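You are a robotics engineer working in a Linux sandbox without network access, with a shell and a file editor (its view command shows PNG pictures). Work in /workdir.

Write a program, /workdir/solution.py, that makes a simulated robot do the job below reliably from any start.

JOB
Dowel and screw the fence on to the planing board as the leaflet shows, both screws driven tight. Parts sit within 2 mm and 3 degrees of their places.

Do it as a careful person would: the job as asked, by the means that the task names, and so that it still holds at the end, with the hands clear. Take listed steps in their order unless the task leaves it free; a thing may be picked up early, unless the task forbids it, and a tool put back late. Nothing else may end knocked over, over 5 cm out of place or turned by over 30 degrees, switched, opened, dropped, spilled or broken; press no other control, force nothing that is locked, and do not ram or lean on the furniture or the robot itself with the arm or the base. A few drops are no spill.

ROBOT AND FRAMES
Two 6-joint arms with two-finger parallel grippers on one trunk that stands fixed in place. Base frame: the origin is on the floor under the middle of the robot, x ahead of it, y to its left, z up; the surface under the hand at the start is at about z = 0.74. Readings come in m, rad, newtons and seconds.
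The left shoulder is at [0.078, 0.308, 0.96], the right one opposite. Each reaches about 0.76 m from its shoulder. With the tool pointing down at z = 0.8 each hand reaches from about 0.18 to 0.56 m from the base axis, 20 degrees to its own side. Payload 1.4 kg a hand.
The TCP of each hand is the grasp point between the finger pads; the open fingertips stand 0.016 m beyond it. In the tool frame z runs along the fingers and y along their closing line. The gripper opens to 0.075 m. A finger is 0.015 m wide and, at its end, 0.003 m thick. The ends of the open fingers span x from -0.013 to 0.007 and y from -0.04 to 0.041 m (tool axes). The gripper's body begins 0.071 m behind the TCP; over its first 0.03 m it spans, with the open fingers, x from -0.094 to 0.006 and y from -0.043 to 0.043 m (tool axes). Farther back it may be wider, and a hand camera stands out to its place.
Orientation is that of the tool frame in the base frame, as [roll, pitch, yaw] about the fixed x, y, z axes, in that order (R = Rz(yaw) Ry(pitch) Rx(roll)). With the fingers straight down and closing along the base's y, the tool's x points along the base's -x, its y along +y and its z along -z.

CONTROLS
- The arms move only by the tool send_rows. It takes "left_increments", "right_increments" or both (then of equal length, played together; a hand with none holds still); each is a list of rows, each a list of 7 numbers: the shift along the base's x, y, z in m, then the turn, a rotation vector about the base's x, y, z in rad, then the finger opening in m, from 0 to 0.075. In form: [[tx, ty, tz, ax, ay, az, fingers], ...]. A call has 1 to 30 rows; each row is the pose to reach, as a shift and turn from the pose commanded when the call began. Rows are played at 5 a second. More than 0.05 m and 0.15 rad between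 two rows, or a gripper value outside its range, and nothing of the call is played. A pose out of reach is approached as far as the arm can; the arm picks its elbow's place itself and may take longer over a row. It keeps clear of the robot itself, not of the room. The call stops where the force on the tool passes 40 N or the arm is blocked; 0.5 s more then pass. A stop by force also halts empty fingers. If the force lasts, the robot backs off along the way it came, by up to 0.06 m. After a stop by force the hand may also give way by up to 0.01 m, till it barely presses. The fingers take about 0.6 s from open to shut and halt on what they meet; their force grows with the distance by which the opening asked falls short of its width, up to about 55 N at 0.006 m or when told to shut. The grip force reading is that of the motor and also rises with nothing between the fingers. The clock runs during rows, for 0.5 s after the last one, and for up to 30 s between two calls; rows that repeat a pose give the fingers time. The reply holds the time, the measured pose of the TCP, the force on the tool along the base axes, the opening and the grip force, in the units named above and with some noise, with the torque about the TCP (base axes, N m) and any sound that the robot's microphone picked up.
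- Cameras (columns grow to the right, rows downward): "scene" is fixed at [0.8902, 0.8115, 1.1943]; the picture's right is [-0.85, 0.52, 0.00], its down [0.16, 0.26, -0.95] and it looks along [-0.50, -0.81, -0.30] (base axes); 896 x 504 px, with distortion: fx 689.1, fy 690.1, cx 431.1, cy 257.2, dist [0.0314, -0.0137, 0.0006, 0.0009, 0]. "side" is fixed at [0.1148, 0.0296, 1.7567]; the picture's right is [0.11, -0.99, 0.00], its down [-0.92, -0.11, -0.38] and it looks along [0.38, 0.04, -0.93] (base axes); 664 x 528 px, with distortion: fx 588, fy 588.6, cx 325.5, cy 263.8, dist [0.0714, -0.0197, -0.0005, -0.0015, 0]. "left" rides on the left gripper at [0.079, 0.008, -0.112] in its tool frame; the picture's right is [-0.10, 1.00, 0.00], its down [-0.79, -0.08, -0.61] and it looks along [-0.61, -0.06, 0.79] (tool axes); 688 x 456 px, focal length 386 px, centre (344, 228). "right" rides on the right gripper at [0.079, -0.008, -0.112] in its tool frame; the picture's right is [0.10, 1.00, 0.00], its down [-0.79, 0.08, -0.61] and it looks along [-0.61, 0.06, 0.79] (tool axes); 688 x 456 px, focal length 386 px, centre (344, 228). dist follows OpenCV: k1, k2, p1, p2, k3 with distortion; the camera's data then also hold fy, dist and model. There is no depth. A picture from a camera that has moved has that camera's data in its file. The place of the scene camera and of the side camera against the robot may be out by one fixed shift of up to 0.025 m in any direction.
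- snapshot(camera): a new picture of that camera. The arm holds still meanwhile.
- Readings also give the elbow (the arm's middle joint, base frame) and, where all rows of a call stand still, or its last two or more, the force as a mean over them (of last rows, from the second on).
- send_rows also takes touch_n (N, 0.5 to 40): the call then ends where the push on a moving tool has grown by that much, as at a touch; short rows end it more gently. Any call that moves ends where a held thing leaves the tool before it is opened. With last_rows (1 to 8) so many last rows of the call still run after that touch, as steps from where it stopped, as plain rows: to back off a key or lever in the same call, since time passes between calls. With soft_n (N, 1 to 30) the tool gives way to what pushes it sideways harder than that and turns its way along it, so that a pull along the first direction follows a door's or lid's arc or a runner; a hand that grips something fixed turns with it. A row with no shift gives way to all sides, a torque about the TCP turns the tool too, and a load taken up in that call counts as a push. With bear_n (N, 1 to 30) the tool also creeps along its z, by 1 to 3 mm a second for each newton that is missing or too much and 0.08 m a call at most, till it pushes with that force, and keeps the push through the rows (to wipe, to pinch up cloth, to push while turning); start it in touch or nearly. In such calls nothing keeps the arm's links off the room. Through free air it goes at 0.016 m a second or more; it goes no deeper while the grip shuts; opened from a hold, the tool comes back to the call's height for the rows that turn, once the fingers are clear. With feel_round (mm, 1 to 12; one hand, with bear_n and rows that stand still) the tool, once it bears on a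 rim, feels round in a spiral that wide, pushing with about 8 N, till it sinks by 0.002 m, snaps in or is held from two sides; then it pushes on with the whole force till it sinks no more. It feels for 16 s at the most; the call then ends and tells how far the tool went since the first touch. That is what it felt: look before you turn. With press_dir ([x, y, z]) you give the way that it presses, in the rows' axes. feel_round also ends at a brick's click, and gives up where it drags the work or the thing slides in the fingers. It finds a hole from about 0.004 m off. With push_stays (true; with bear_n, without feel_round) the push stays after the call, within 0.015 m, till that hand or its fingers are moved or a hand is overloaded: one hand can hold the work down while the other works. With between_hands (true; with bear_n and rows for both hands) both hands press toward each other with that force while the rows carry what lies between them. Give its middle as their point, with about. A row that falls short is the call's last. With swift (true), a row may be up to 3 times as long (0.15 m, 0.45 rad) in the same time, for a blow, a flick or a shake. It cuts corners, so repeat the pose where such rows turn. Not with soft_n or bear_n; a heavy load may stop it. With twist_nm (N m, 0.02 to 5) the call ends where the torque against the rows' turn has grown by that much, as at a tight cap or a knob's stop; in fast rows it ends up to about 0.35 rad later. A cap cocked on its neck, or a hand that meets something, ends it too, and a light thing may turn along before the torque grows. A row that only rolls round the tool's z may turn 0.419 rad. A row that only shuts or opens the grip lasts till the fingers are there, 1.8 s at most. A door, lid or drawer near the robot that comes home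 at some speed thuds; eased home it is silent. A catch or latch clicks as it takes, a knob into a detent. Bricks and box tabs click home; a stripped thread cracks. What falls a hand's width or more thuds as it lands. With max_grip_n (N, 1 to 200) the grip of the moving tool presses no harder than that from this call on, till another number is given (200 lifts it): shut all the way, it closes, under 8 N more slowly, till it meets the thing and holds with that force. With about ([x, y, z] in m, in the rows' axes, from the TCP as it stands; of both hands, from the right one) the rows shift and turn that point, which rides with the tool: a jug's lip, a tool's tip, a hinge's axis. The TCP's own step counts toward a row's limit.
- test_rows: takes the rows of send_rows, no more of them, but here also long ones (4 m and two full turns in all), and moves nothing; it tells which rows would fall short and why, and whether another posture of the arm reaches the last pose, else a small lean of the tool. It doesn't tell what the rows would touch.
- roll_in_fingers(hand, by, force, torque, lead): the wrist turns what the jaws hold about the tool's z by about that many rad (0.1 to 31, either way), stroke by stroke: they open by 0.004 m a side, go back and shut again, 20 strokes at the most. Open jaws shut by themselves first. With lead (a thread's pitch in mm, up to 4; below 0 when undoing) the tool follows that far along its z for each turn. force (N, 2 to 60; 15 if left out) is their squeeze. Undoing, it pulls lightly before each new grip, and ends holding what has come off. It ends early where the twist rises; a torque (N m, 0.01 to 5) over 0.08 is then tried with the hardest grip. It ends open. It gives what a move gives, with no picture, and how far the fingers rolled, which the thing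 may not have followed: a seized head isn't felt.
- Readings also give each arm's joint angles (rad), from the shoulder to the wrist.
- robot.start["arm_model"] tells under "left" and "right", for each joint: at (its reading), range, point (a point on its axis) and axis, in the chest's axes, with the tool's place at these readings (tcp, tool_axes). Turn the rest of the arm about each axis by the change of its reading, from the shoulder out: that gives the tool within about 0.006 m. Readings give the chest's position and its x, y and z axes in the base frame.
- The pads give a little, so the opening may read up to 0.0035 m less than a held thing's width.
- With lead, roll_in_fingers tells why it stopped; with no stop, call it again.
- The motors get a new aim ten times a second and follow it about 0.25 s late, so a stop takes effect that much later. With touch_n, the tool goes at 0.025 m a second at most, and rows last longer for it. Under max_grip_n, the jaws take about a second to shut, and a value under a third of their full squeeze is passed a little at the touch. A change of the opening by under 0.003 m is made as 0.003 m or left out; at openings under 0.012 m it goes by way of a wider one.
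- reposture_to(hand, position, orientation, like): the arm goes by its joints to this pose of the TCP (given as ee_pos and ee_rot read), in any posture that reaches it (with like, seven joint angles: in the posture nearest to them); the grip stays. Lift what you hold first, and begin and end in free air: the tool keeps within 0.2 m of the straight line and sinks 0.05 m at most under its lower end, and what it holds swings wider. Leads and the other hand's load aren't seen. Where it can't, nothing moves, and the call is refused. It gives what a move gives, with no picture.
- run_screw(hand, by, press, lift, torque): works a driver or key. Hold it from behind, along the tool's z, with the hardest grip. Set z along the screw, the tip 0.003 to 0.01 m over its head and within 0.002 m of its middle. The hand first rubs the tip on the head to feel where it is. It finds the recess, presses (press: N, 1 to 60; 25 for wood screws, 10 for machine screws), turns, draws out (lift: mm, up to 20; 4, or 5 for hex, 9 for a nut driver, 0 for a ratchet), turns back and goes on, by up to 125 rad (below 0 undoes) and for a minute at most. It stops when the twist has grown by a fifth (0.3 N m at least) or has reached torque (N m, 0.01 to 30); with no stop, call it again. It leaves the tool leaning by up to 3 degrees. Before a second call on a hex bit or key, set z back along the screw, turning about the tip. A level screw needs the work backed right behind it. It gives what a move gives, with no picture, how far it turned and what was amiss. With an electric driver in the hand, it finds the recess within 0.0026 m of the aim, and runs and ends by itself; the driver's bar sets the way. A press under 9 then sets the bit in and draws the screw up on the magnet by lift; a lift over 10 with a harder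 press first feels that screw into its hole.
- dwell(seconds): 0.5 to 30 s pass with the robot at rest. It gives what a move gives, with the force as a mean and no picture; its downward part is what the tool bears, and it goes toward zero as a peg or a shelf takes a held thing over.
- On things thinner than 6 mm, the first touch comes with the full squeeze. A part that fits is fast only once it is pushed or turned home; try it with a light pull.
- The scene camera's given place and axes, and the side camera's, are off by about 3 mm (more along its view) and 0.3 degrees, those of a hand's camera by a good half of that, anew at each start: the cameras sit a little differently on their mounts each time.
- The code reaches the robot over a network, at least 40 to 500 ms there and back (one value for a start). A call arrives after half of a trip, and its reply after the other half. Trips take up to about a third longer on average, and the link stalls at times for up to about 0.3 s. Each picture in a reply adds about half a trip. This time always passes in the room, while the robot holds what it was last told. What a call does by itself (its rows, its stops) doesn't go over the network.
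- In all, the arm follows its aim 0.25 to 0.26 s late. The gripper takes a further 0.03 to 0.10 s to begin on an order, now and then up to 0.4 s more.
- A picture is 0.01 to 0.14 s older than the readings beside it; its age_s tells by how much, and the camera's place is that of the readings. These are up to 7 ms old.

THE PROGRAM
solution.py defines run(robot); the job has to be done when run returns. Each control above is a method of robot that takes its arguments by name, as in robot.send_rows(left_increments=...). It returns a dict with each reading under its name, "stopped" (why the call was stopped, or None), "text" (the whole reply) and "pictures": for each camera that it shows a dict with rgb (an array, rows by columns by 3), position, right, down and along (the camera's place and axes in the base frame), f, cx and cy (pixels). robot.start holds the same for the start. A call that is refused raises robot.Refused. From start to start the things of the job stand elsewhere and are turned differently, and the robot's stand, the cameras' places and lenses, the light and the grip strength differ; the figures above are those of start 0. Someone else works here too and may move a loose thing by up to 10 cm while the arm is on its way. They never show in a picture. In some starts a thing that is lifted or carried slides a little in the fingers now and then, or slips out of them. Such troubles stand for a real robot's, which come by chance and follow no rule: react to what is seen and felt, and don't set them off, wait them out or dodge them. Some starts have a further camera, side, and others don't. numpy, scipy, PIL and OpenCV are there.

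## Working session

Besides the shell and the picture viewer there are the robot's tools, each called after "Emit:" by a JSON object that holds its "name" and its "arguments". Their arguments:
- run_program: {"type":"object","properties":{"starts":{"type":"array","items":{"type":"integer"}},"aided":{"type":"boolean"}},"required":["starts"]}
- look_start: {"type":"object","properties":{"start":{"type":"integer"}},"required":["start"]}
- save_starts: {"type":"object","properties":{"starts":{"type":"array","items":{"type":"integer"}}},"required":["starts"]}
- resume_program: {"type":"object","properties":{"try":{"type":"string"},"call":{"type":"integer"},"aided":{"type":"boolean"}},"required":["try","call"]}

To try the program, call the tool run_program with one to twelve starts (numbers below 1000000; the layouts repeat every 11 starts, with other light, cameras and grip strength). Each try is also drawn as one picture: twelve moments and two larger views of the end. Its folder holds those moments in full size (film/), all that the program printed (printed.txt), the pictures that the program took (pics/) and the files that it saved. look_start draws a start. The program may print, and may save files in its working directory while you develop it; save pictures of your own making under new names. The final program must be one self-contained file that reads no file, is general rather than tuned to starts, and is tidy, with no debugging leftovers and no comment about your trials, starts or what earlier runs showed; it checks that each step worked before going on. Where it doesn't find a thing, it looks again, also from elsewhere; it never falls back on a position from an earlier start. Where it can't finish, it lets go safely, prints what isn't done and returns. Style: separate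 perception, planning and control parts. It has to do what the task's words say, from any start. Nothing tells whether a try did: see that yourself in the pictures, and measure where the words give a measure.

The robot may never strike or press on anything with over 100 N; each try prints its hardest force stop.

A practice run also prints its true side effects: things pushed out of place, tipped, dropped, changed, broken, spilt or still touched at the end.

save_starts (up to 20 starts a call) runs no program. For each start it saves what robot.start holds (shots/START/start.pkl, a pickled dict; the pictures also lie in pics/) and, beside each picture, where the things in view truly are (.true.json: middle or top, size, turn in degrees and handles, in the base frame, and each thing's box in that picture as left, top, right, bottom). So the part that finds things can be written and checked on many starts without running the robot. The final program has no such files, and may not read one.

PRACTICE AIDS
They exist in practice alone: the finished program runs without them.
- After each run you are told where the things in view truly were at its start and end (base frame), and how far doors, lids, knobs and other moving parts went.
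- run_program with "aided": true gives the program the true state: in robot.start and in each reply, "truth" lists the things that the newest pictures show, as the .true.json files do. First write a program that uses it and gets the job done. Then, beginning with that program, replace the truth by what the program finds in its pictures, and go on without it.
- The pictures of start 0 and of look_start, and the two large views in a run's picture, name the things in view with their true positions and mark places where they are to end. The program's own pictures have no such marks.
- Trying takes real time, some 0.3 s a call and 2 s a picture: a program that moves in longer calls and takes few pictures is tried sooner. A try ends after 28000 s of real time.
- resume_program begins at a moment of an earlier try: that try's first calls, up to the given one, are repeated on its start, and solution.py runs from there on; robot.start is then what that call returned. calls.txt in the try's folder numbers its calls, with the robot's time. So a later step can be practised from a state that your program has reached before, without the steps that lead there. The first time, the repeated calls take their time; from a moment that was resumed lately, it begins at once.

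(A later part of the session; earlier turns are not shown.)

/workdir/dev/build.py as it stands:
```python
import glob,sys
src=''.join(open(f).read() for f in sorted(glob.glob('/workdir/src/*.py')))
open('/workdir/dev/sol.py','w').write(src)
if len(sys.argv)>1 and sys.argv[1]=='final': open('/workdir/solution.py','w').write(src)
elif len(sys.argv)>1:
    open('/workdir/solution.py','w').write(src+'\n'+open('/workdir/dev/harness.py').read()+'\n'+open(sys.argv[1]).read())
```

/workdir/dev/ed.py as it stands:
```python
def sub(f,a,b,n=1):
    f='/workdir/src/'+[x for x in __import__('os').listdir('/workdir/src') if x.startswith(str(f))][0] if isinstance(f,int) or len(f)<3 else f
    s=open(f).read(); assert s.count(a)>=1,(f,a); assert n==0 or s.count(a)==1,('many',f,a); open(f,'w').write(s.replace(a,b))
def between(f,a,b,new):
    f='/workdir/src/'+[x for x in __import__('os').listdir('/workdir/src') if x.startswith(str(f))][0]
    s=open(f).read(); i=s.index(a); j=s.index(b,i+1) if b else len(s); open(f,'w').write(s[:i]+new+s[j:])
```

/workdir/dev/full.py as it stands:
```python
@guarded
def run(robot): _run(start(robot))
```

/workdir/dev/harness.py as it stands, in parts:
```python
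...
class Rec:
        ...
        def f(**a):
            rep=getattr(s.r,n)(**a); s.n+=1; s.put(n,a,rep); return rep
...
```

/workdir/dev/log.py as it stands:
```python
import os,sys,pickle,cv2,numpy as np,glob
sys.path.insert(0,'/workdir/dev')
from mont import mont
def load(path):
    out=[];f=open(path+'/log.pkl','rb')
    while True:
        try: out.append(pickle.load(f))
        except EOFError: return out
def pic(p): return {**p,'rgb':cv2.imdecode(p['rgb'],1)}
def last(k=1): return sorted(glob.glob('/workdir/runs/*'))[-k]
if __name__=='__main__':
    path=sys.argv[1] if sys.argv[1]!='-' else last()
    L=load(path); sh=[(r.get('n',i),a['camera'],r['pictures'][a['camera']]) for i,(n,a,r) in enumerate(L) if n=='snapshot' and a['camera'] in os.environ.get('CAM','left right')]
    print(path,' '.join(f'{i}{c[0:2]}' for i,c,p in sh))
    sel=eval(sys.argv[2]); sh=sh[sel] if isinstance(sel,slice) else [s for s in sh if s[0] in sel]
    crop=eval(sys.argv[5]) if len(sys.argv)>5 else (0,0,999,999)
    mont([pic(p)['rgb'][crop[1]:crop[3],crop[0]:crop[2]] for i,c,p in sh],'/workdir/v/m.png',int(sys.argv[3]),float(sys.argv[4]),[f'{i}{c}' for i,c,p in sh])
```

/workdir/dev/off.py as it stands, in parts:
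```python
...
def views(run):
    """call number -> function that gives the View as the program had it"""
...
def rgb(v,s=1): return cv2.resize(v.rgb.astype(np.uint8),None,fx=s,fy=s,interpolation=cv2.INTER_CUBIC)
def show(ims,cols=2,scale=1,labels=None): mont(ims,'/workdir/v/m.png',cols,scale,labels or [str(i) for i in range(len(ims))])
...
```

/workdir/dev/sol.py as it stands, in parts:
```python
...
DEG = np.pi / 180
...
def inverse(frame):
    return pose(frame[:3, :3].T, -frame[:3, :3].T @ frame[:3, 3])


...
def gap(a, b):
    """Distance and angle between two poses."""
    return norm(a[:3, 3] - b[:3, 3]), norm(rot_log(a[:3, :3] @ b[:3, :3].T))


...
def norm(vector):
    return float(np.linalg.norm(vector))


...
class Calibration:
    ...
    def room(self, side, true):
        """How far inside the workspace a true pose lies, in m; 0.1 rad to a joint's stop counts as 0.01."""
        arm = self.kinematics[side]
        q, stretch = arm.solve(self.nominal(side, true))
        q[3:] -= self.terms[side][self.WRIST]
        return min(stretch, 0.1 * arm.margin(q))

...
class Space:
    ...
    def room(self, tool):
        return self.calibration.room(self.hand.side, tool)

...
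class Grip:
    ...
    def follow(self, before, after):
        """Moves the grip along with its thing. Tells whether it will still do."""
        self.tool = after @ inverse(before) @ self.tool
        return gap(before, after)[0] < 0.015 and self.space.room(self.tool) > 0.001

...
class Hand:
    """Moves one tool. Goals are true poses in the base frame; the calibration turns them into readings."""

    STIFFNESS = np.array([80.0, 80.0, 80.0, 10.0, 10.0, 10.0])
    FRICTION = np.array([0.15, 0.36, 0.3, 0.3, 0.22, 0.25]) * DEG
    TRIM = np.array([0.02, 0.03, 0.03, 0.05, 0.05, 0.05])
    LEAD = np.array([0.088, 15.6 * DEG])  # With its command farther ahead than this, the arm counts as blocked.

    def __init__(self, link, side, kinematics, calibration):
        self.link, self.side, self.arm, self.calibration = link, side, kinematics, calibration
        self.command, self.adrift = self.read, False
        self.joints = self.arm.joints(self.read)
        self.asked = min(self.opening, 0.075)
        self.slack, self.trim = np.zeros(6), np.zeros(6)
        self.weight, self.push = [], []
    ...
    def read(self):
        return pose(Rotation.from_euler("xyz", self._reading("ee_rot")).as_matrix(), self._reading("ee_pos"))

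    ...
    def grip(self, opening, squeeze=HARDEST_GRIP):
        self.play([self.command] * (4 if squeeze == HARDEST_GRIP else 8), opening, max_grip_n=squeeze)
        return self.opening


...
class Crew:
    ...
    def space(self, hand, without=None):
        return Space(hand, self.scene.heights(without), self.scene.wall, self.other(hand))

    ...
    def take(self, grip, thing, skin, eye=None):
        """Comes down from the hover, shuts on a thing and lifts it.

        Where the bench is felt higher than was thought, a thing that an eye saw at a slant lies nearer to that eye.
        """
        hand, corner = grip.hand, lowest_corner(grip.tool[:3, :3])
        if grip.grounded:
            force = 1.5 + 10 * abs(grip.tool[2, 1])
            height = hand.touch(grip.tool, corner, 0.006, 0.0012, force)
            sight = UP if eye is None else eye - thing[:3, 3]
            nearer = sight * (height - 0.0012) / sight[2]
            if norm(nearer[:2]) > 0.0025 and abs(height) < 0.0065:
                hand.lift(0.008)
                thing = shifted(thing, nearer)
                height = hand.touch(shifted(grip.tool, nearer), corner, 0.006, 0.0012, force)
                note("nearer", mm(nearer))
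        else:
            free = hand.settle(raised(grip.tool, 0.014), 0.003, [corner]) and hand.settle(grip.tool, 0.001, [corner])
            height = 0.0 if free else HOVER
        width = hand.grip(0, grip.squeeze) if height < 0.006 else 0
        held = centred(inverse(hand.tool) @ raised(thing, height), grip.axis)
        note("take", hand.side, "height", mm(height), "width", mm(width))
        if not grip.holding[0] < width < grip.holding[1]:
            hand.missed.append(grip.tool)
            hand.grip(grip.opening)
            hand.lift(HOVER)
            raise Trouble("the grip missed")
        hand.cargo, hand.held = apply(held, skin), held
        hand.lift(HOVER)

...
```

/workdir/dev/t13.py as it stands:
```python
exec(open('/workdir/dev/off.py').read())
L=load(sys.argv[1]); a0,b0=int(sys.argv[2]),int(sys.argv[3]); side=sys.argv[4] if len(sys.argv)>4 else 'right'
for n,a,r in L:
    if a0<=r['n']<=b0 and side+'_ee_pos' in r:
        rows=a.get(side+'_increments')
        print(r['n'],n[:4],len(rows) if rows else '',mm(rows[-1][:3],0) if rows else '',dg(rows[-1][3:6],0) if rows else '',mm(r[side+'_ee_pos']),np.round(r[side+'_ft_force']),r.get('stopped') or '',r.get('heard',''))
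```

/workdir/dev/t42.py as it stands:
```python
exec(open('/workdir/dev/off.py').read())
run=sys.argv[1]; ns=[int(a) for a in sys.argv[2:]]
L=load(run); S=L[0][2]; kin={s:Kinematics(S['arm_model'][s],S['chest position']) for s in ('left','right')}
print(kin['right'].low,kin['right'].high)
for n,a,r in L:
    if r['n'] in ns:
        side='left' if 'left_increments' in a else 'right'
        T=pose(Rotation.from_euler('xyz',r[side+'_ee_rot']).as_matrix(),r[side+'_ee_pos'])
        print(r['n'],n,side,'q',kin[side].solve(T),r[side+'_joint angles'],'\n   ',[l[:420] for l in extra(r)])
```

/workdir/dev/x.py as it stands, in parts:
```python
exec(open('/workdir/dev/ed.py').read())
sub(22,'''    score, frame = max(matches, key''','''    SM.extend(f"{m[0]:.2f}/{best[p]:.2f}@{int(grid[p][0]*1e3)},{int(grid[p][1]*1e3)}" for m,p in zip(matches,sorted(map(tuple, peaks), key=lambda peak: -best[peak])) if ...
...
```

```bash
cd /workdir; for d in runs/05[0-9]_* runs/06*; do [ -f $d/notes.txt ] && grep -a -A3 "nearer" $d/notes.txt | grep -a -e nearer -e take | tr '\n' ' ' | cut -c1-230 | sed "s|^|$d |" | awk 'NF>1'; done; grep -n "PLAY" src/10_arm.py | head -5
```

```text
runs/063_start58 44 nearer [-1.4  2.7  2.7] 45 take left height 1.0 width 6.4 159 nearer [-3.7  0.6  1.9] 160 take right height 1.6 width 6.8 
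runs/063_start60 43 nearer [-1.9 -3.3  2.2] 44 take right height 0.9 width 6.6 
runs/063_start64 143 nearer [-3.9 -1.1  2.4] 144 take right height 1.1 width 29.0 
runs/063_start65 182 nearer [-2.3 -2.3  1.7] 183 take right height 1.8 width 6.6 
runs/063_start66 162 nearer [-2.2 -2.9  2. ] 163 take right height 1.0 width 6.5 
runs/063_start67 40 nearer [-2.   1.2  2.1] 41 take left height 0.4 width 6.5 
runs/063_start68 44 nearer [-1.5 -1.6  1.9] 45 take right height 1.5 width 6.9 196 nearer [-2.2  1.4  2.3] 197 take left height 0.5 width 29.3 
runs/066_start69 42 nearer [-1.6  2.9  2.9] 43 take left height 1.0 width 6.4 143 nearer [-4.9 -0.2  2.5] 144 take right height 2.4 width 6.7 
runs/066_start70 154 nearer [-2.   3.2  1.9] 155 take left height 1.1 width 6.5 
runs/066_start71 135 nearer [-3.6 -4.8  3.2] 136 take left height 1.1 width 6.4 
runs/066_start73 44 nearer [-2.5  0.6  2.2] 45 take left height 1.1 width 6.5 
runs/066_start76 48 nearer [-0.6 -1.9  1.7] 49 take right height 0.8 width 6.4 150 nearer [-4.4 -4.9  2.3] 151 take right height 0.8 width 0.0 154 TROUBLE the grip missed take:2133 < _fetch:2279 < _staged:2249 < fit:2235 < persist:2810 
runs/066_start77 191 nearer [-2.4 -3.2  2.4] 192 take right height 0.5 width 6.7 
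runs/067_start131 43 nearer [ 2.4  2.6 -1.2] 46 take right height 2.6 width 6.5 
runs/067_start87 49 nearer [ 3.   2.6 -1.4] 52 take right height 1.8 width 6.8 
runs/068_start153 67 nearer [-9.8 -8.2  4.7] 70 take right height -2.8 width 0.0 
runs/068_start164 45 nearer [ 2.8  3.  -1.3] 48 take right height -11.7 width 6.5 
114:    PLAY = 0.15 * DEG
133:        play = leaning * self.PLAY + (1 - np.abs(leaning)) * slack
```

```bash
cd /workdir; cat src/24_scene.py; ls runs/068_start153/pics | tail -22
```

```text
class Scene:
    """What is known of the bench: where the things are, and how high the rest stands."""

    LEVELS = (0.036, 0.024, 0.012, 0.0)
    UNSEEN = 0.048

    def __init__(self, calibration):
        self.calibration = calibration
        self.frames = {}
        self.dowels = []
        self.filled = {}  # For each hole with a dowel: how far that may stand out.
        self.driver_home = True
        self.clutter = np.full(Plan.SHAPE, self.UNSEEN, np.float32)
        self.green = np.zeros(Plan.SHAPE, bool)
        self.wall = -0.48

    def __getitem__(self, box):
        return self.frames.get(box.name)

    def need(self, box):
        if self[box] is None:
            raise Trouble(f"the {box.name} has not been found")
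        return self[box]

    def place(self, box, frame):
        """Notes where a box lies; it is no longer part of the clutter."""
        level = flattened(frame, BED_TOP if box is FENCE and self.over_bed(frame[:3, 3]) else TABLE)
        propped = box is FENCE and np.any(np.greater(gap(frame, level), (0.007, 5 * DEG)))
        self.frames[box.name] = frame if propped else level
        self.clutter[Plan.footprint(frame, box.size + 0.014)] = 0

    def over_bed(self, point):
        return self[BED] is not None and bool(np.all(np.abs(apply(inverse(self[BED]), point)[:2]) < BED_SIZE[:2] / 2))

    def bed_points(self):
        """Points over the bed and over the strip before it."""
        grid = np.mgrid[-0.8:0.5:4j, -0.5:0.5:4j, 1:1:1j].reshape(3, -1).T
        return apply(self[BED], grid * BED_SIZE)

    def sight_bed(self, view, covered=None):
        """The bed's pose as a near view shows it."""
        fit = BED.spot(view, self[BED], covered=covered)
        if fit is None:
            raise Trouble("the bed is no longer where it was")
        note("bed", fit.matched, fit.expected, mm(fit.world[:3, 3] - self[BED][:3, 3]), dg(difference(fit.world, self[BED])[3:]))
        self.place(BED, fit.world)
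        return fit.world

    def forget_dowel(self, dowel):
        self.dowels = [other for other in self.dowels if other is not dowel]

    def sight_dowel(self, view, dowel):
        """A loose dowel's pose as a near view shows it.

        At a flat angle the view gives little more than a line of sight, so the place on that line is weighed against
        the earlier one. The hand tends to be a little lower than it reckons.
        """
        fits = [fit for fit in dowels_on_bench(view) if gap(fit.world, dowel)[0] < 0.03]
        fit = min(fits, key=lambda fit: gap(fit.world, dowel)[0], default=None)
        fit = fit or fit_dowel(view, dowel, 0.003, 5 * DEG, not self.over_bed(dowel[:3, 3]))
        if fit.share < 0.4:
            if (share_of(view, view.bench, apply(dowel, DOWEL_SKIN / 2)) or 0) > 0.5:
                raise Trouble("the dowel is no longer where it was")
            return dowel
        place, sight = fit.world[:3, 3], view.camera[:3, 3] - fit.world[:3, 3]
        weights = sight * (1, 1, 16)
        place = place + sight * (weights @ (dowel[:3, 3] + UP * 0.001 - place)) / (weights @ sight)
        seen = pose(rot_z(yaw_of(dowel) + wrap(yaw_of(fit.world) - yaw_of(dowel), np.pi)), place)
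        self.forget_dowel(dowel)
        self.dowels.append(seen)
        return seen

    def sight_dowel_on_bed(self, view, bed):
        """The pose of a dowel that lies on the bed, from a view and the bed's fit in it; or None."""
        self.dowels = [other for other in self.dowels if not self.over_bed(other[:3, 3])]
        dowel = dowel_on_bed(view, bed.world, self.filled)
        if dowel is None:
            return None
        local = inverse(bed.world) @ dowel
        level = BED_REBATE if local[0, 3] < BED_STEP else BED_SIZE[2]
        self.dowels.append(self[BED] @ flattened(local, level + DOWEL_RADIUS))
        note("on bed", mm(local[:3, 3]), dg(yaw_of(local)))
        return self.dowels[-1]

    def find_wall(self, view):
        """A wall runs along the bench's right end, so the arms go only as far that way as there is bench to be seen."""
        columns = np.flatnonzero(np.sum(Plan.warp(view, ~grow(~view.bench, 2), TABLE) > 0.5, 0) > 20)
        if len(columns):
            self.wall = min(self.wall, Plan.places((0, columns[0]))[1] - 0.02)

    def carve(self, view):
        """Where the bench shows, nothing stands in the line of sight."""
        bare = ~grow(~view.bare, 1)
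        for level in self.LEVELS:
            seen = Plan.warp(view, bare, TABLE + level) > 0.5
            self.clutter[seen] = np.minimum(self.clutter[seen], level)
        self.green |= Plan.warp(view, ~grow(~view.bench, 2), TABLE) > 0.5

    def bare_spots(self, near):
        """Points of the bench with only bench round them, the nearest first."""
        free = ~grow(~self.green | (self.heights() > 0), 7)
        spots = Plan.places(6 * np.argwhere(free[::6, ::6]))
        spots = np.c_[spots, np.full(len(spots), TABLE)]
        return spots[np.argsort(np.linalg.norm(spots - near, axis=1))]

    def calibrate(self, view):
        """Fits the bed in a view, if it shows well, and improves the calibration by it."""
        doubt = (8, 4, 3)[min(2, self.calibration.count(view.side))]
        fit = None
        if self[BED] is not None:
            if view.shows(view.project(apply(self[BED], BED.shape.points))).mean() < 0.3:
                return
            fit = BED.spot(view, self[BED], 0.001, 0.2 * DEG, doubt)
        fit = fit or BED.search([view], doubt)
        if fit and fit.share > 0.87:
            self.frames[BED.name] = self.calibration.add_bed(view, fit)

    def take_stock(self, views, boxes):
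        """Looks for these boxes and for the loose dowels in the views of a survey. Gives the boxes that it didn't find."""
        for view in views:
            view.update()
            self.carve(view)
            self.find_wall(view)
        self.clutter[:np.argmax(self.green.sum(1) > 60)] = 0
        fits = {box: box.search(views) for box in boxes}
        for box, fit in fits.items():
            if fit:
                self.place(box, fit.world)
        if self[BED] is not None:
            self.place(BED, self[BED])
            self.dowels = self._loose_dowels(views)
        return [box for box, fit in fits.items() if not fit]

    def _loose_dowels(self, views):
        sightings = [(view, fit) for view in views for fit in dowels_on_bench(view)]
        sightings.sort(key=lambda pair: norm(pair[1].world[:3, 3] - pair[0].camera[:3, 3]) / pair[1].overlap ** 2)
        found = []
        for view, fit in sightings:
            frame = flattened(fit.world, TABLE + DOWEL_RADIUS)
            core = apply(frame, np.outer((-0.006, 0, 0.006), (1, 0, 0)))
            later = views[views.index(view) + 1:]
            gone = any((share_of(other, ~grow(~other.bench, 6), core) or 0) > 0.9 for other in later)
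            if not gone and self._could_be_dowel(frame) and all(gap(frame, other)[0] > 0.015 for other in found):
                found.append(frame)
        return found

    def _could_be_dowel(self, frame):
        place = frame[:3, 3]
        return place[0] < 0.8 and not self.over_bed(place) and self.clutter[self._cell(place)] < self.UNSEEN

    @staticmethod
    def _cell(point):
        return tuple(np.clip(np.round(Plan.cells(point)).astype(int), 0, np.array(Plan.SHAPE) - 1))

    def heights(self, without=None):
        """How high things stand over the bench, with some margin round them. One thing may be left out."""
        heights = self.clutter.copy()
        for frame in self.dowels:
            heights[Plan.footprint(frame, DOWEL_SIZE + 0.024) & (heights < 0.02)] = 0
        heights = cv2.morphologyEx(heights, cv2.MORPH_OPEN, np.ones((5, 5), np.uint8))

        def stamp(frame, size, top):
            covered = Plan.footprint(frame, np.array([*size[:2], 0]))
            heights[covered] = np.maximum(heights[covered], top)

        for frame in self.dowels:
            if frame is not without:
                stamp(frame, DOWEL_SIZE, frame[2, 3] + DOWEL_RADIUS - TABLE)
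        if self[BED] is not None:
            stamp(self[BED], BED_SIZE, BED_REBATE)
            stamp(self[BED] @ pose(place=((BED_SIZE[0] / 2 + BED_STEP) / 2, 0, 0)),
                  (BED_SIZE[0] / 2 - BED_STEP, BED_SIZE[1]), BED_SIZE[2])
            for hole, proud in self.filled.items():
                stamp(self[BED] @ pose(place=DOWEL_HOLES[hole]), (0.008, 0.008), BED_SIZE[2] + proud)
        for box, extra in ((FENCE, 0), (STAND, 0.009), (BLOCK, 0)):
            if self[box] is not None and box is not without:
                stamp(self[box], box.size, corners(self[box], box.size)[:, 2].max() - TABLE + extra)
        if self[BLOCK] is None:
            stamp(flat_pose(0.7, -0.35, 0), (0.4, 0.45), 0.24)
        else:
            stamp(self[BLOCK] @ pose(place=-BLOCK_BIT), (0.055, 0.055), 0.205)
            if self.driver_home and without is not BLOCK:
                stamp(self[BLOCK] @ pose(place=BLOCK_BIT), (0.07, 0.085), 0.235)
        return cv2.dilate(heights, cv2.getStructuringElement(cv2.MORPH_ELLIPSE, (5, 5)))
067_right.json
067_right.png
070_right.json
070_right.png
073_right.json
073_right.png
087_right.json
087_right.png
090_right.json
090_right.png
097_left.json
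097_left.png
100_left.json
100_left.png
104_right.json
104_right.png
106_right.json
106_right.png
109_right.json
109_right.png
111_right.json
111_right.png
```

```bash
cd /workdir; cat dev/t40.py; python3 - <<'E'
import cv2, numpy as np, glob, re
ims=[]
for s,c in ((153,67),(164,45),(175,41),(186,41),(197,36)):
    fs=sorted(glob.glob(f'/workdir/runs/068_start{s}/pics/*_right.png'))
    fs=[f for f in fs if c<=int(re.findall(r'(\d+)_right',f)[0])<=c+6]
    print(s,[f[-13:] for f in fs])
    ims.append(cv2.imread(fs[0])[120:400,150:600])
ims.append(np.zeros_like(ims[0]))
cv2.imwrite('/workdir/v/m.png',np.vstack([np.hstack(ims[:3]),np.hstack(ims[3:])]))
E
```

```text
exec(open('/workdir/dev/off.py').read())
V=views(sys.argv[1]); ns=[int(a) for a in sys.argv[2:]]
print(sorted(V))
show([rgb(V[n]()) for n in ns],2,1,[str(n) for n in ns])
153 ['067_right.png', '070_right.png', '073_right.png']
164 []Traceback (most recent call last):
  File "<stdin>", line 7, in <module>
IndexError: list index out of range
```

View /workdir/v/m.png

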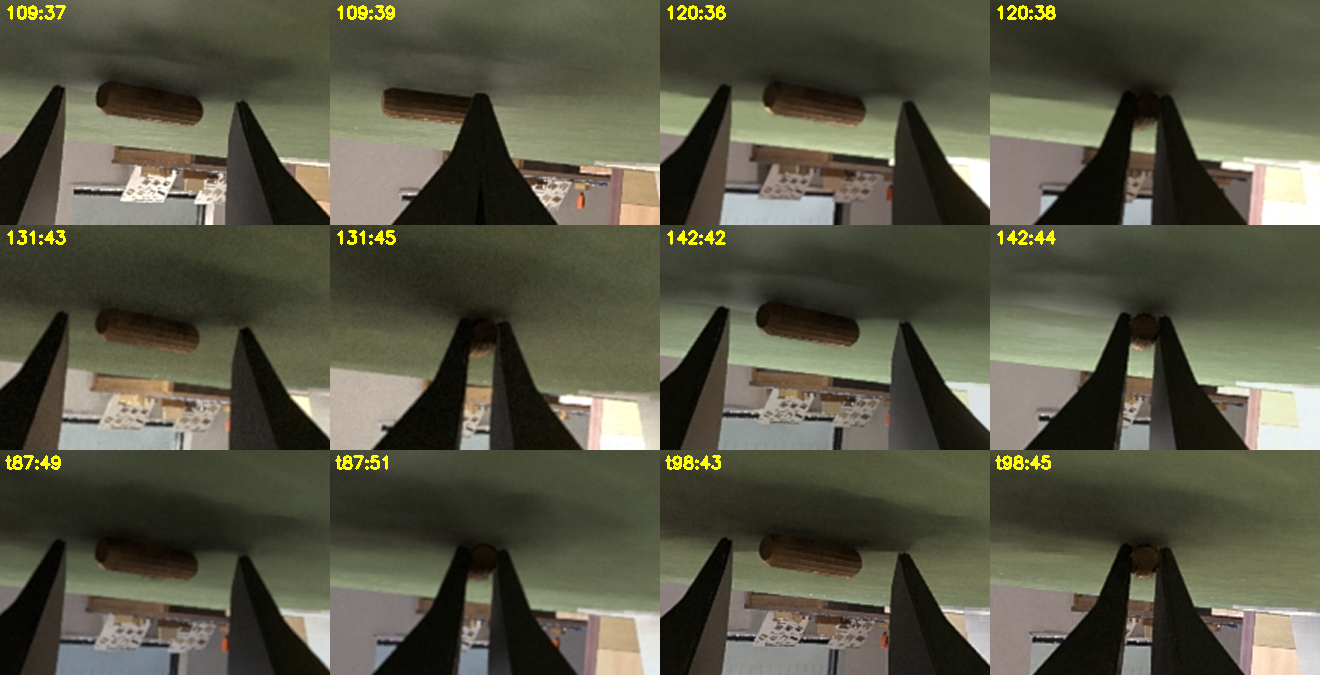

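```bash
cd /workdir; cat > dev/t55.py <<'E'
exec(open('/workdir/dev/off.py').read())
ims=[];labs=[]
for s,c in ((153,67),(164,45),(175,41),(186,41),(197,36)):
    V=views(f'runs/068_start{s}')
    ns=[n for n in sorted(V) if c<=n<=c+3]
    for n in ns[:2]:
        ims.append(rgb(V[n]())[100:325,180:510]); labs.append(f'{s}:{n}')
show(ims,4,1,labs)
E
python3 dev/t55.py
```

```text
(no output)
```

View /workdir/v/m.png

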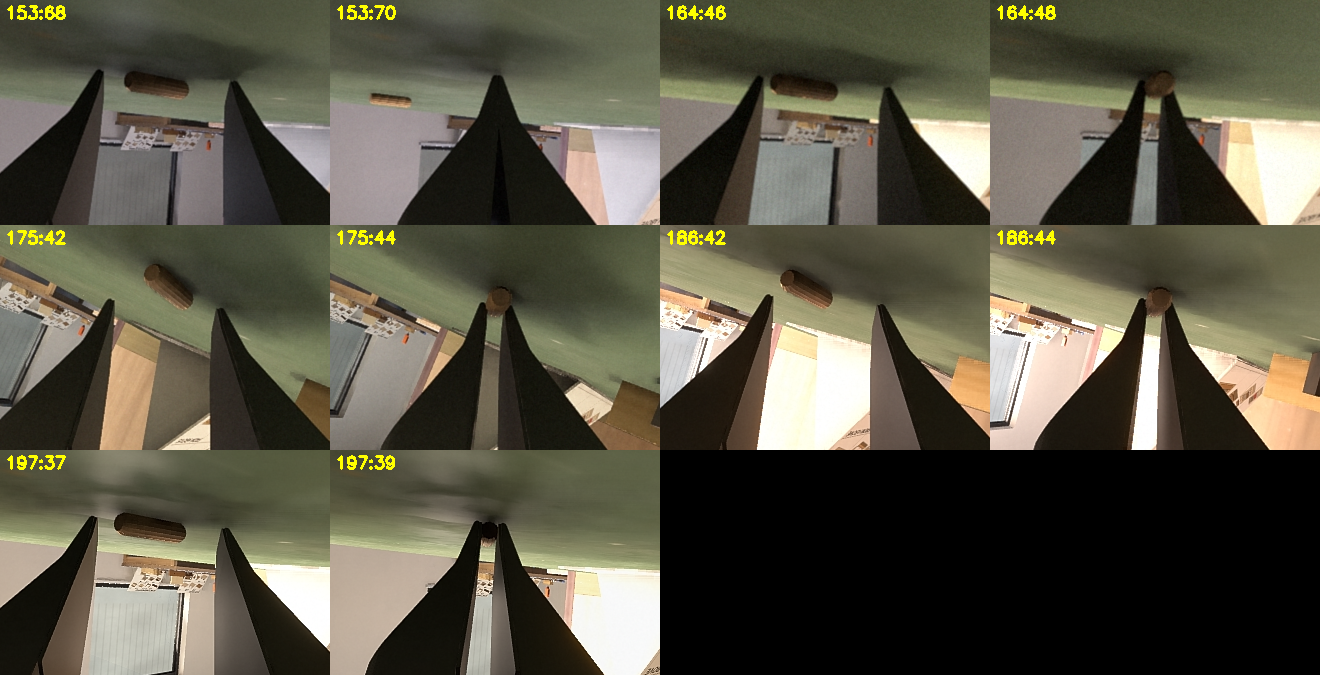

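```bash
cd /workdir; python3 - <<'E'
exec(open('/workdir/dev/ed.py').read())
sub(30,"""        self.tool = after @ inverse(before) @ self.tool
        return gap(before, after)[0] < 0.015 and self.space.room(self.tool) > 0.001""",
"""        needed = min(0.005, self.space.room(self.tool) - 0.002)
        self.tool = after @ inverse(before) @ self.tool
        return gap(before, after)[0] < 0.015 and self.space.room(self.tool) > needed""")
sub(45,"""        Where the bench is felt higher than was thought, a thing that an eye saw at a slant lies nearer to that eye.
""","""        Where the bench is felt higher than was thought, a thing that an eye saw at a slant lies nearer to that eye.
        An outstretched arm can't tell that height well enough.
""")
sub(45,"if norm(nearer[:2]) > 0.0025 and abs(height) < 0.0065:","if 0.0025 < norm(nearer[:2]) < 0.008 and grip.space.room(grip.tool) > 0.015:")
E
W=190 dev/n runs/066_start70 | grep -v -e " bed [0-9]" | awk '$1>=520' | head -70; sed -n 330,520p src/50_job.py
```

```text
 [0.9 0.9 1.4]]
551 heard click
555 driven 1 2.7 [-0.5 -1 -2 -2.4 -1.7 -0.6 -0.3]
557 CHECKPOINT screw1
557 clock 838.7
564 shaft 0.8
564 outlook -97.0 0.47 True
566 shaft 0.7
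566 outlook -36.0 0.46 True
566 aim [-0.1 -3]
585 shaft 0.71
585 screw on bit 0.65
593 shaft 0.74
593 screw on bit 0.68
593 outlook -11.0 0.69 True
595 shaft 0.67
595 screw on bit 0.76
595 outlook -81.0 0.5 True
595 aim [-1.3 -1.8]
614 TROUBLE the right arm's move was cut short (stopped in row 6 (right hand): the arm was blocked; the commanded pose is now the measured one) play:1797 < press:1884 < _bear:2625 < _bear_on
616 anchor False [-10.2 -1.5 -29.7]
633 shaft 0.74
633 screw on bit 0.06
633 outlook -12.0 0.69 True
636 shaft 0.66
636 screw on bit 0.17
636 outlook -81.0 0.5 True
636 aim [-2.1 1]
644 shaft 0.73
644 outlook -12.0 0.69 True
644 TROUBLE the left camera doesn't find the work measure_twice:2100 < _aim:2651 < _meet:2742 < fit:2545 < persist:2810
658 shaft 0.73
658 outlook -11.0 0.69 True
661 shaft 0.7
661 outlook -81.0 0.5 True
661 aim [-3.9 -0.3]
695 heard click
699 driven 1 4.1 [-0.1 -0.6 -1.9 -1.7 -1 -1.2 -0.6 -0.1]
701 CHECKPOINT screw2
701 clock 1091.3
            if all(home):
                return
        raise Trouble("the fence doesn't go home")


class Screwing:
    """Leaflet step 4. The right hand holds the electric driver, whose magnet carries the screws; the left camera guides it."""

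    PUSHING_TURN = 70 * DEG

    def __init__(self, crew):
        self.crew, self.scene, self.hand = crew, crew.scene, crew.right
        self.holster = None
        self.slots = list(range(len(STAND_HEADS)))
        self.loaded = False
        self.entered = set()

    def fit(self, hole):
        if not self.scene.driver_home and not self.loaded and norm(self.bit) > DRIVER_GRIP + 0.022:
            self.put_away()
        if self.scene.driver_home:
            self._take_driver()
        if not self.loaded and hole not in self.entered:
            self._pick()
        if not (self.loaded and self._insert(hole)):
            self._meet(hole)
        self._start(hole)
        self._drive(hole)

    def recover(self, attempt):
        crew, scene, hand = self.crew, self.scene, self.hand
        if scene.driver_home:
            self._let_go()
        elif hand.held is not None:
            hand.lift(0.045)
        crew.survey([STAND] * bool(self.slots) + [BLOCK] * scene.driver_home, attempt, None if scene.driver_home else [crew.left])
        scene.place(FENCE, scene[BED] @ FENCE_SEAT)

    @property
    def bit(self):
        if self.hand.held is None:
            raise Trouble("the driver has left the fingers")
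        return self.hand.held[:3, 3]

    @property
    def driver(self):
        return self.hand.tool @ self.hand.held

    def _hold(self, held):
        skin = np.r_[DRIVER_SKIN, [-UP * SCREW_BELOW * self.loaded]]
        self.hand.held, self.hand.cargo = held, apply(held, skin)

    def _in_fingers(self):
        fit = held_driver(self.hand.look(), self.hand.held)
        if fit is None:
            raise Trouble("the driver doesn't sit in the fingers")
        return fit.in_tool

    def _slid(self):
        """Looks whether the driver has slid in the fingers. A shift along it shows far better than a turn."""
        held = self._in_fingers()
        bit, grip = apply(inverse(self.hand.held) @ held, np.outer((0, DRIVER_GRIP), UP))
        slid = abs(grip[2] - DRIVER_GRIP) > 0.002 or norm(bit) > 0.005
        if slid:
            note("in hand", mm(bit), mm(grip))
            self._hold(held)
        return slid

    def _hover(self, point, within):
        """Brings the bit of the upright driver to a point, and gives the tool's pose for that."""
        for _ in range(4):
            goal = upright(self.hand.tool, self.hand.held, point)
            self.hand.settle(goal, within, [self.bit])
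            if not self._slid():
                return goal
        raise Trouble("the driver keeps sliding in the fingers")

    def _carry(self, point, turn):
        """Carries the bit to a point, high enough on the way for the driver to slide a little."""
        crew, hand = self.crew, self.hand
        self._slid()
        crew.move(hand, raised(bit_over(crew.spaces()[0], hand.held, point, turn), 0.025))
        self._slid()
        self._hover(point, 0.002)

    def _lead(self, point, heights):
        """Leads the bit along the vertical through a point, as far as nothing stops it. Tells whether it came all the way."""
        goal = upright(self.hand.tool, self.hand.held, point)
        for height in heights:
            self.hand.settle(raised(goal, height), 0.0012, [self.bit], tries=2)
            if self.hand.height(goal, self.bit) > height + 0.0045:
                return False
        return True

    def _come_down(self, point):
        """Sets the bit down on a point. As it meets something it drifts outward, so it starts a little inward."""
        above = self._hover(point - 0.001 * self.driver[:3, 0] + UP * 0.005, 0.0008)
        report(self, "above", raised(above, -0.005))
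        self.hand.line(raised(above, -0.007), step=0.004)
        report(self, "down", raised(above, -0.005))

    def _bear(self, force, hold=0, turn=0.0):
        """Bears on the bit where it stands, with the driver upright. Tells whether it kept its footing."""
        hand, before = self.hand, self.driver[:3, 3]
        goal = upright(pose(rot_z(turn)) @ hand.tool, hand.held, before)
        hand.press(goal, self.bit, [force], hold)
        report(self, force, goal)
        kept = norm(self.driver[:2, 3] - before[:2]) < 0.006
        if not kept:
            hand.push, hand.trim = [], np.zeros(6)
        return kept

    def _bear_on_screw(self, force, hold=0, turn=0.0):
        if not self._bear(force, hold, turn):
            raise Trouble("the bit slipped off the screw")

    def _aim(self, box, spot, refine=lambda view, point: point):
        """Where the bit has to be, by the right arm's reckoning, to stand over a spot of a box; and whether it has a screw."""
        frame, driver = self.scene[box], self.driver
        target = apply(frame, spot)

        def measure(view):
            fit, offset = box.spot(view, frame), find_shaft(view, driver)
            seen = refine(view, apply(fit.world, spot)) if fit and offset is not None else None
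            if seen is None:
                return None
            self.scene.place(box, fit.world)
            way = across(view, driver[:3, 3])
            return np.r_[way[:2], way @ (seen - target) - offset], self.loaded and screw_on_bit(view, driver, offset)

        points = np.r_[corners(frame, box.size), apply(driver, np.outer(np.linspace(-0.02, 0.06, 12), UP))]
        rows, screws = zip(*self.crew.measure_twice(points, target, measure))
        rows = np.r_[rows, 0.06 * np.eye(2, 3)]
        shift = np.linalg.lstsq(rows[:, :2], rows[:, 2], rcond=None)[0]
        note("aim", mm(shift))
        return target + np.r_[shift, 0], any(screws)

    def _take_driver(self):
        crew, scene, hand = self.crew, self.scene, self.hand
        crew.sight(hand, BLOCK, 0.3, 15 * DEG)
        driver = scene[BLOCK] @ pose(place=BLOCK_BIT)
        grip = driver_grip(crew.spaces(BLOCK)[0], driver)
        crew.move(hand, shifted(grip.tool, -0.07 * driver[:3, 0]), grip.opening)
        view = hand.look()
        fit = held_driver(view, inverse(view.tool) @ driver)
        if fit is None:
            raise Trouble("the driver is not in its block")
        grip.tool = shifted(grip.tool, apply(fit.world, UP * DRIVER_GRIP) - grip.tool[:3, 3])
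        hand.settle(grip.tool, 0.001)
        held = centred(inverse(hand.tool) @ fit.world)
        if not grip.holding[0] < hand.grip(0) < grip.holding[1]:
            raise Trouble("the grip missed the driver")
        self._hold(held)
        self._hold(self._in_fingers())
        self.holster = self.driver
        hand.weight = [(-UP * DRIVER_WEIGHT, np.zeros(3))]
        scene.driver_home = False
        self._lead(self.holster[:3, 3], (0.02, 0.045, 0.07, 0.095))

    def _pick(self):
        """Presses the bit into a head until it starts to turn, so that it finds the cross, and draws the screw out."""
        crew, hand = self.crew, self.hand
        if not self.slots:
            raise DeadEnd("no screw is left")
        spot = STAND_HEADS[self.slots[0]]
        self._carry(apply(self.scene.need(STAND), spot) + UP * 0.018, 0)
        for _ in range(6):
            head, _ = self._aim(STAND, spot, lambda view, point: find_head(view, point, 0.003))
            self._come_down(head)
            all(self._bear(force) for force in (2, 4, 6, 7))
            hand.ease()
            self._lead(self.driver[:3, 3], (0.006, 0.016, 0.03, 0.048))
            self._slid()
            view = crew.left.look()
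            report(self, "up", hand.tool)
            if find_head(view, apply(self.scene[STAND], spot)) is None:
                offset = find_shaft(view, self.driver)
                if offset is None or screw_on_bit(view, self.driver, offset):
                    self.slots.pop(0)
                    self.loaded = True
                    self._hold(hand.held)
                    return
            self._hover(head + UP * 0.018, 0.002)
        raise Trouble("the bit doesn't take up the screw")

    def _insert(self, hole):
        """Feels the screw into its hole; it hangs loosely and must not be tipped. Tells whether it was still on the bit."""
        hand, over = self.hand, UP * (SCREW_BELOW + 0.013)
        self._carry(apply(self.scene[FENCE], SCREW_HOLES[hole]) + over, 0)
        for tries in (3, 8, 8):
            mouth, self.loaded = self._aim(FENCE, SCREW_HOLES[hole])
```

```bash
cd /workdir; sed -n 520,650p src/50_job.py; python3 dev/t13.py runs/066_start70 596 618; python3 dev/t42.py runs/066_start70 612 613 614 | cut -c1-400
```

```text
            mouth, self.loaded = self._aim(FENCE, SCREW_HOLES[hole])
            if not self.loaded:
                return False
            for offset in pecks(0.0014)[:tries]:
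                entry = mouth + offset + UP * SCREW_BELOW
                goal = raised(self._hover(entry + UP * 0.004, 0.0008), -0.004)
                report(self, "above", goal)
                if hand.sink(goal, self.bit, 0.007):
                    self.entered.add(hole)
                    self._lead(entry, (-0.012, -0.018, -0.023))
                    report(self, "in", goal)
                    return True
                hand.lift(0.012)
            self._hover(mouth + over, 0.002)
        raise Trouble("the screw doesn't go into its hole")

    def _start(self, hole):
        """Starts the thread, then swings the hand round the screw to where the wrist can push harder."""
        crew, hand = self.crew, self.hand
        for force in (2, 5, 8, 11, 13):
            self._bear_on_screw(force, 4 * (force > 5))
        self.loaded = False
        self._hold(hand.held)
        self._bear_on_screw(5)
        crew.park(crew.left)
        goal = bit_over(crew.spaces()[0], hand.held, self.driver[:3, 3], self.PUSHING_TURN)
        for left in range(7, 0, -1):
            self._bear_on_screw(5, turn=wrap(yaw_of(goal @ hand.held) - yaw_of(self.driver)) / left)

    def _meet(self, hole):
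        """Sets the bit on a screw that was left standing in its hole."""
        self._carry(apply(self.scene[FENCE], SCREW_HOLES[hole]) + UP * 0.04, 0)
        mouth, _ = self._aim(FENCE, SCREW_HOLES[hole])
        if hole not in self.entered:
            raise DeadEnd("a screw has come off the bit")
        self.hand.feel(raised(self._hover(mouth + UP * 0.02, 0.001), -0.02), self.bit, 0.012, 0.0008)

    def _drive(self, hole):
        """The driver runs while it is pushed, the stronger the harder. Its clutch clicks when the screw is tight."""
        link, hand = self.crew.link, self.hand
        clicks, heights = link.clicks, []
        for force in [7, 11, 15, 18, 21] + [24] * 8:
            self._bear_on_screw(force, 4)
            heights.append(self.driver[2, 3])
            if link.clicks > clicks or (len(heights) > 6 and heights[-3] - heights[-1] < 0.001):
                break
        for force in [31, 33] + [35] * 10:
            if link.clicks > clicks or not hand.shove(upright(hand.tool, hand.held, self.driver[:3, 3] - UP * 0.001), self.bit, force):
                break
            self._bear_on_screw(24)
        if not hand.adrift:
            all(self._bear(force) for force in (10, 2))
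        self._slid()
        proud = self.driver[2, 3] + RECESS - apply(self.scene[FENCE], SCREW_HOLES[hole])[2]
        note("driven", link.clicks - clicks, mm(proud), mm(np.diff(heights)))
        hand.lift(0.04)
        if link.clicks == clicks or proud > 0.006:
            raise Trouble("the screw is not tight")

    def put_away(self):
        crew, scene, hand = self.crew, self.scene, self.hand
        if scene.driver_home:
            return
        foot = self.holster[:3, 3]
        mouth = foot + UP * (BLOCK_SIZE[2] - BLOCK_BIT[2]) - 0.001 * self.holster[:3, 0]
        self._carry(mouth + UP * 0.012, yaw_of(self.holster) - crew.spaces()[0].bearing(foot))
        for offset in pecks(0.003):
            self._come_down(mouth + offset)
            for force in (1, 2, 3, 3):
                if self.driver[2, 3] < mouth[2] - 0.007 or not self._bear(force):
                    break
            hand.ease()
            if self.driver[2, 3] < mouth[2] - 0.005:
                break
            hand.lift(0.01)
        else:
            raise Trouble("the driver doesn't go into its block")
        if not self._lead(np.r_[self.driver[:2, 3], foot[2]], (0.04, 0.022, 0.006, -0.001)):
            raise Trouble("the driver sticks in its block")
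        report(self, "in", hand.tool)
        self._let_go()

    def _let_go(self):
        """Opens the fingers and takes them back from round the driver in its block."""
        hand, tool = self.hand, self.hand.tool
        hand.unload()
        self.scene.driver_home = True
        if self.crew.space(hand).clearance(tool, 0.075) < 0.005 and tool[2, 3] > TABLE + 0.1:
            hand.line(tool)
            hand.play([hand.command] * 2, min(0.075, hand.opening + 0.006))
            hand.grip(0.075)
            hand.line(shifted(hand.tool, -0.07 * unit(tool[:3, 2] * (1, 1, 0))))


def persist(step, recover, attempts=5):
    """Does a step, and after each mishap recovers and tries again. Tells whether it worked out."""
    for attempt in range(attempts):
        try:
            if attempt:
                recover(attempt - 1)
            step()
            return True
        except Trouble as trouble:
            print(f"Trouble: {trouble}.")
            note("TROUBLE", trouble, where())
            if isinstance(trouble, DeadEnd):
                break
    return False


def run(robot):
    crew = Crew(robot)
    dowelling, fencing, screwing = Dowelling(crew), Fencing(crew), Screwing(crew)
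    stages = [[("finding the parts", crew.find_parts, lambda attempt: crew.survey([BLOCK], attempt))],
              [(f"dowel {hole + 1}", functools.partial(dowelling.fit, hole), dowelling.recover) for hole in (0, 1)],
              [("the fence", fencing.fit, fencing.recover)],
              [(f"screw {hole + 1}", functools.partial(screwing.fit, hole), screwing.recover) for hole in (0, 1)]]
    undone = []
    for stage in stages:
        blocked = bool(undone)
        for name, step, recover in stage:
            if blocked or not persist(step, recover):
                undone.append(name)
            mark(name, locals())
    if not persist(screwing.put_away, screwing.recover, 3):
        undone.append("putting the driver away")
    if not persist(crew.withdraw, lambda attempt: None, 3):
        undone.append("clearing the hands")
    print(f"Not done: {', '.join(undone)}." if undone else "The fence is dowelled and screwed on.")
596 send 2 [ -1.  -1. -10.] [ 0. -0.  0.] [ 582.4 -214.   977.8] [ 1. -0. -3.]  
598 send 1 [-0.  2. -1.] [ 0. -0. -0.] [ 582.4 -213.7  975.8] [-3. -1. -2.]  
599 send 1 [-0.  0. -1.] [0. 0. 0.] [ 582.5 -213.1  975.7] [-0. -0. -2.]  
600 send 1 [-0.  0. -1.] [-0. -0.  0.] [ 582.2 -211.4  974.6] [ 1. -0. -2.]  
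601 send 1 [-0.  1. -1.] [0. 0. 0.] [ 582.2 -211.7  974.2] [ 0. -0. -3.]  
602 send 1 [ 0. -0. -1.] [-0. -0. -0.] [ 582.2 -211.1  972.6] [ 0. -0. -1.]  
603 send 1 [ 0.  0. -1.] [ 0.  0. -0.] [ 582.4 -211.3  970.8] [ 0.  0. -3.]  
604 send 1 [ 0. -0. -1.] [-0.  0. -0.] [ 582.  -212.5  969.4] [ 4.  1. -3.]  
605 send 1 [ 0. -1. -1.] [-0.  0. -0.] [ 582.1 -211.9  967.4] [ 0. -0. -2.]  
606 send 1 [-0.  0. -1.] [0. 0. 0.] [ 581.9 -211.5  966.3] [ 0.  1. -2.]  
607 send 1 [ 0. -0. -5.] [-0. -0. -0.] [ 582.9 -211.8  960.3] [ 0.  1. -2.]  
608 send 1 [-0. -0. -6.] [-0. -0. -0.] [ 582.1 -211.4  954.5] [ 1. -0. -2.]  
609 send 1 [-0.  1. -5.] [-0.  0.  0.] [ 581.7 -211.4  950.1] [ 1.  0. -2.]  
610 send 3 [ -8.  -1. -17.] [-0.  3.  0.] [ 581.2 -212.6  948.2] [ 1.  0. -1.]  
611 send 5 [-13.  -3. -29.] [-1.  5. -0.] [ 581.  -213.1  946.8] [-1. -1.  4.]  
612 send 9 [-14.  -3. -26.] [-1.  5.  0.] [ 581.  -213.5  945.5] [1. 1. 4.]  
613 send 9 [-17.  -4. -25.] [-1.  6.  0.] [ 580.8 -213.7  943.5] [1. 1. 4.]  
614 send 6 [-3. -1. -7.] [-0.  2.  0.] [ 583.3 -211.2  946.4] [-1.  1.  0.] stopped in row 6 (right hand): the arm was blocked; the commanded pose is now the measured one 
615 send 9 [10.  1. 99.] [ 1. -6.  0.] [ 581.  -211.6 1004.8] [-0.  0. -5.]  
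616 repo    [ 581.5 -211.3 1004.9] [ 1. -0. -2.]  
617 send 11 [-171. -173.   26.] [ -1.  -2. -12.] [ 413.7 -380.6 1038.6] [ 2.  0. -2.]  
618 send    [ 413.7 -379.1 1038.6] [ 3. -2. -1.]  
[-2.5831 -1.5359  0.0349 -1.5359 -1.5359 -2.0595] [3.0194 2.0595 3.0543 1.5359 1.5359 2.0595]
612 send_rows right q (array([ 0.1489,  0.3506,  1.9113, -0.1972,  0.0434,  0.0282]), np.float64(0.16990581068221744)) [0.148, 0.351, 0.0, 1.911, -0.197, 1.525, 0.028] 
    ['stops so far: 6, the hardest at 49 N']
613 send_rows right q (array([ 0.1475,  0.3544,  1.9099, -0.194 ,  0.0495,  0.0187]), np.float64(0.16965628819913103)) [0.147, 0.353, 0.0, 1.911, -0.195, 1.52, 0.019] 
    ['stops so far: 6, the hardest at 49 N']
614 send_rows right q (array([ 0.1473,  0.359 ,  1.8946, -0.1875,  0.0656,  0.007 ]), np.float64(0.16673297332624543)) [0.147, 0.36, 0.0, 1.895, -0.188, 1.504, 0.007] 
    ['stops so far: 7, the hardest at 49 N', 'stopped in row 6 (right hand): the arm was blocked; the commanded pose is now the measured one']
```

```bash
cd /workdir; python3 - <<'E'
exec(open('/workdir/dev/ed.py').read())
sub(40,"15.6 * DEG","15.1 * DEG")
E
python3 dev/build.py dev/full.py
```

```text
(no output)
```

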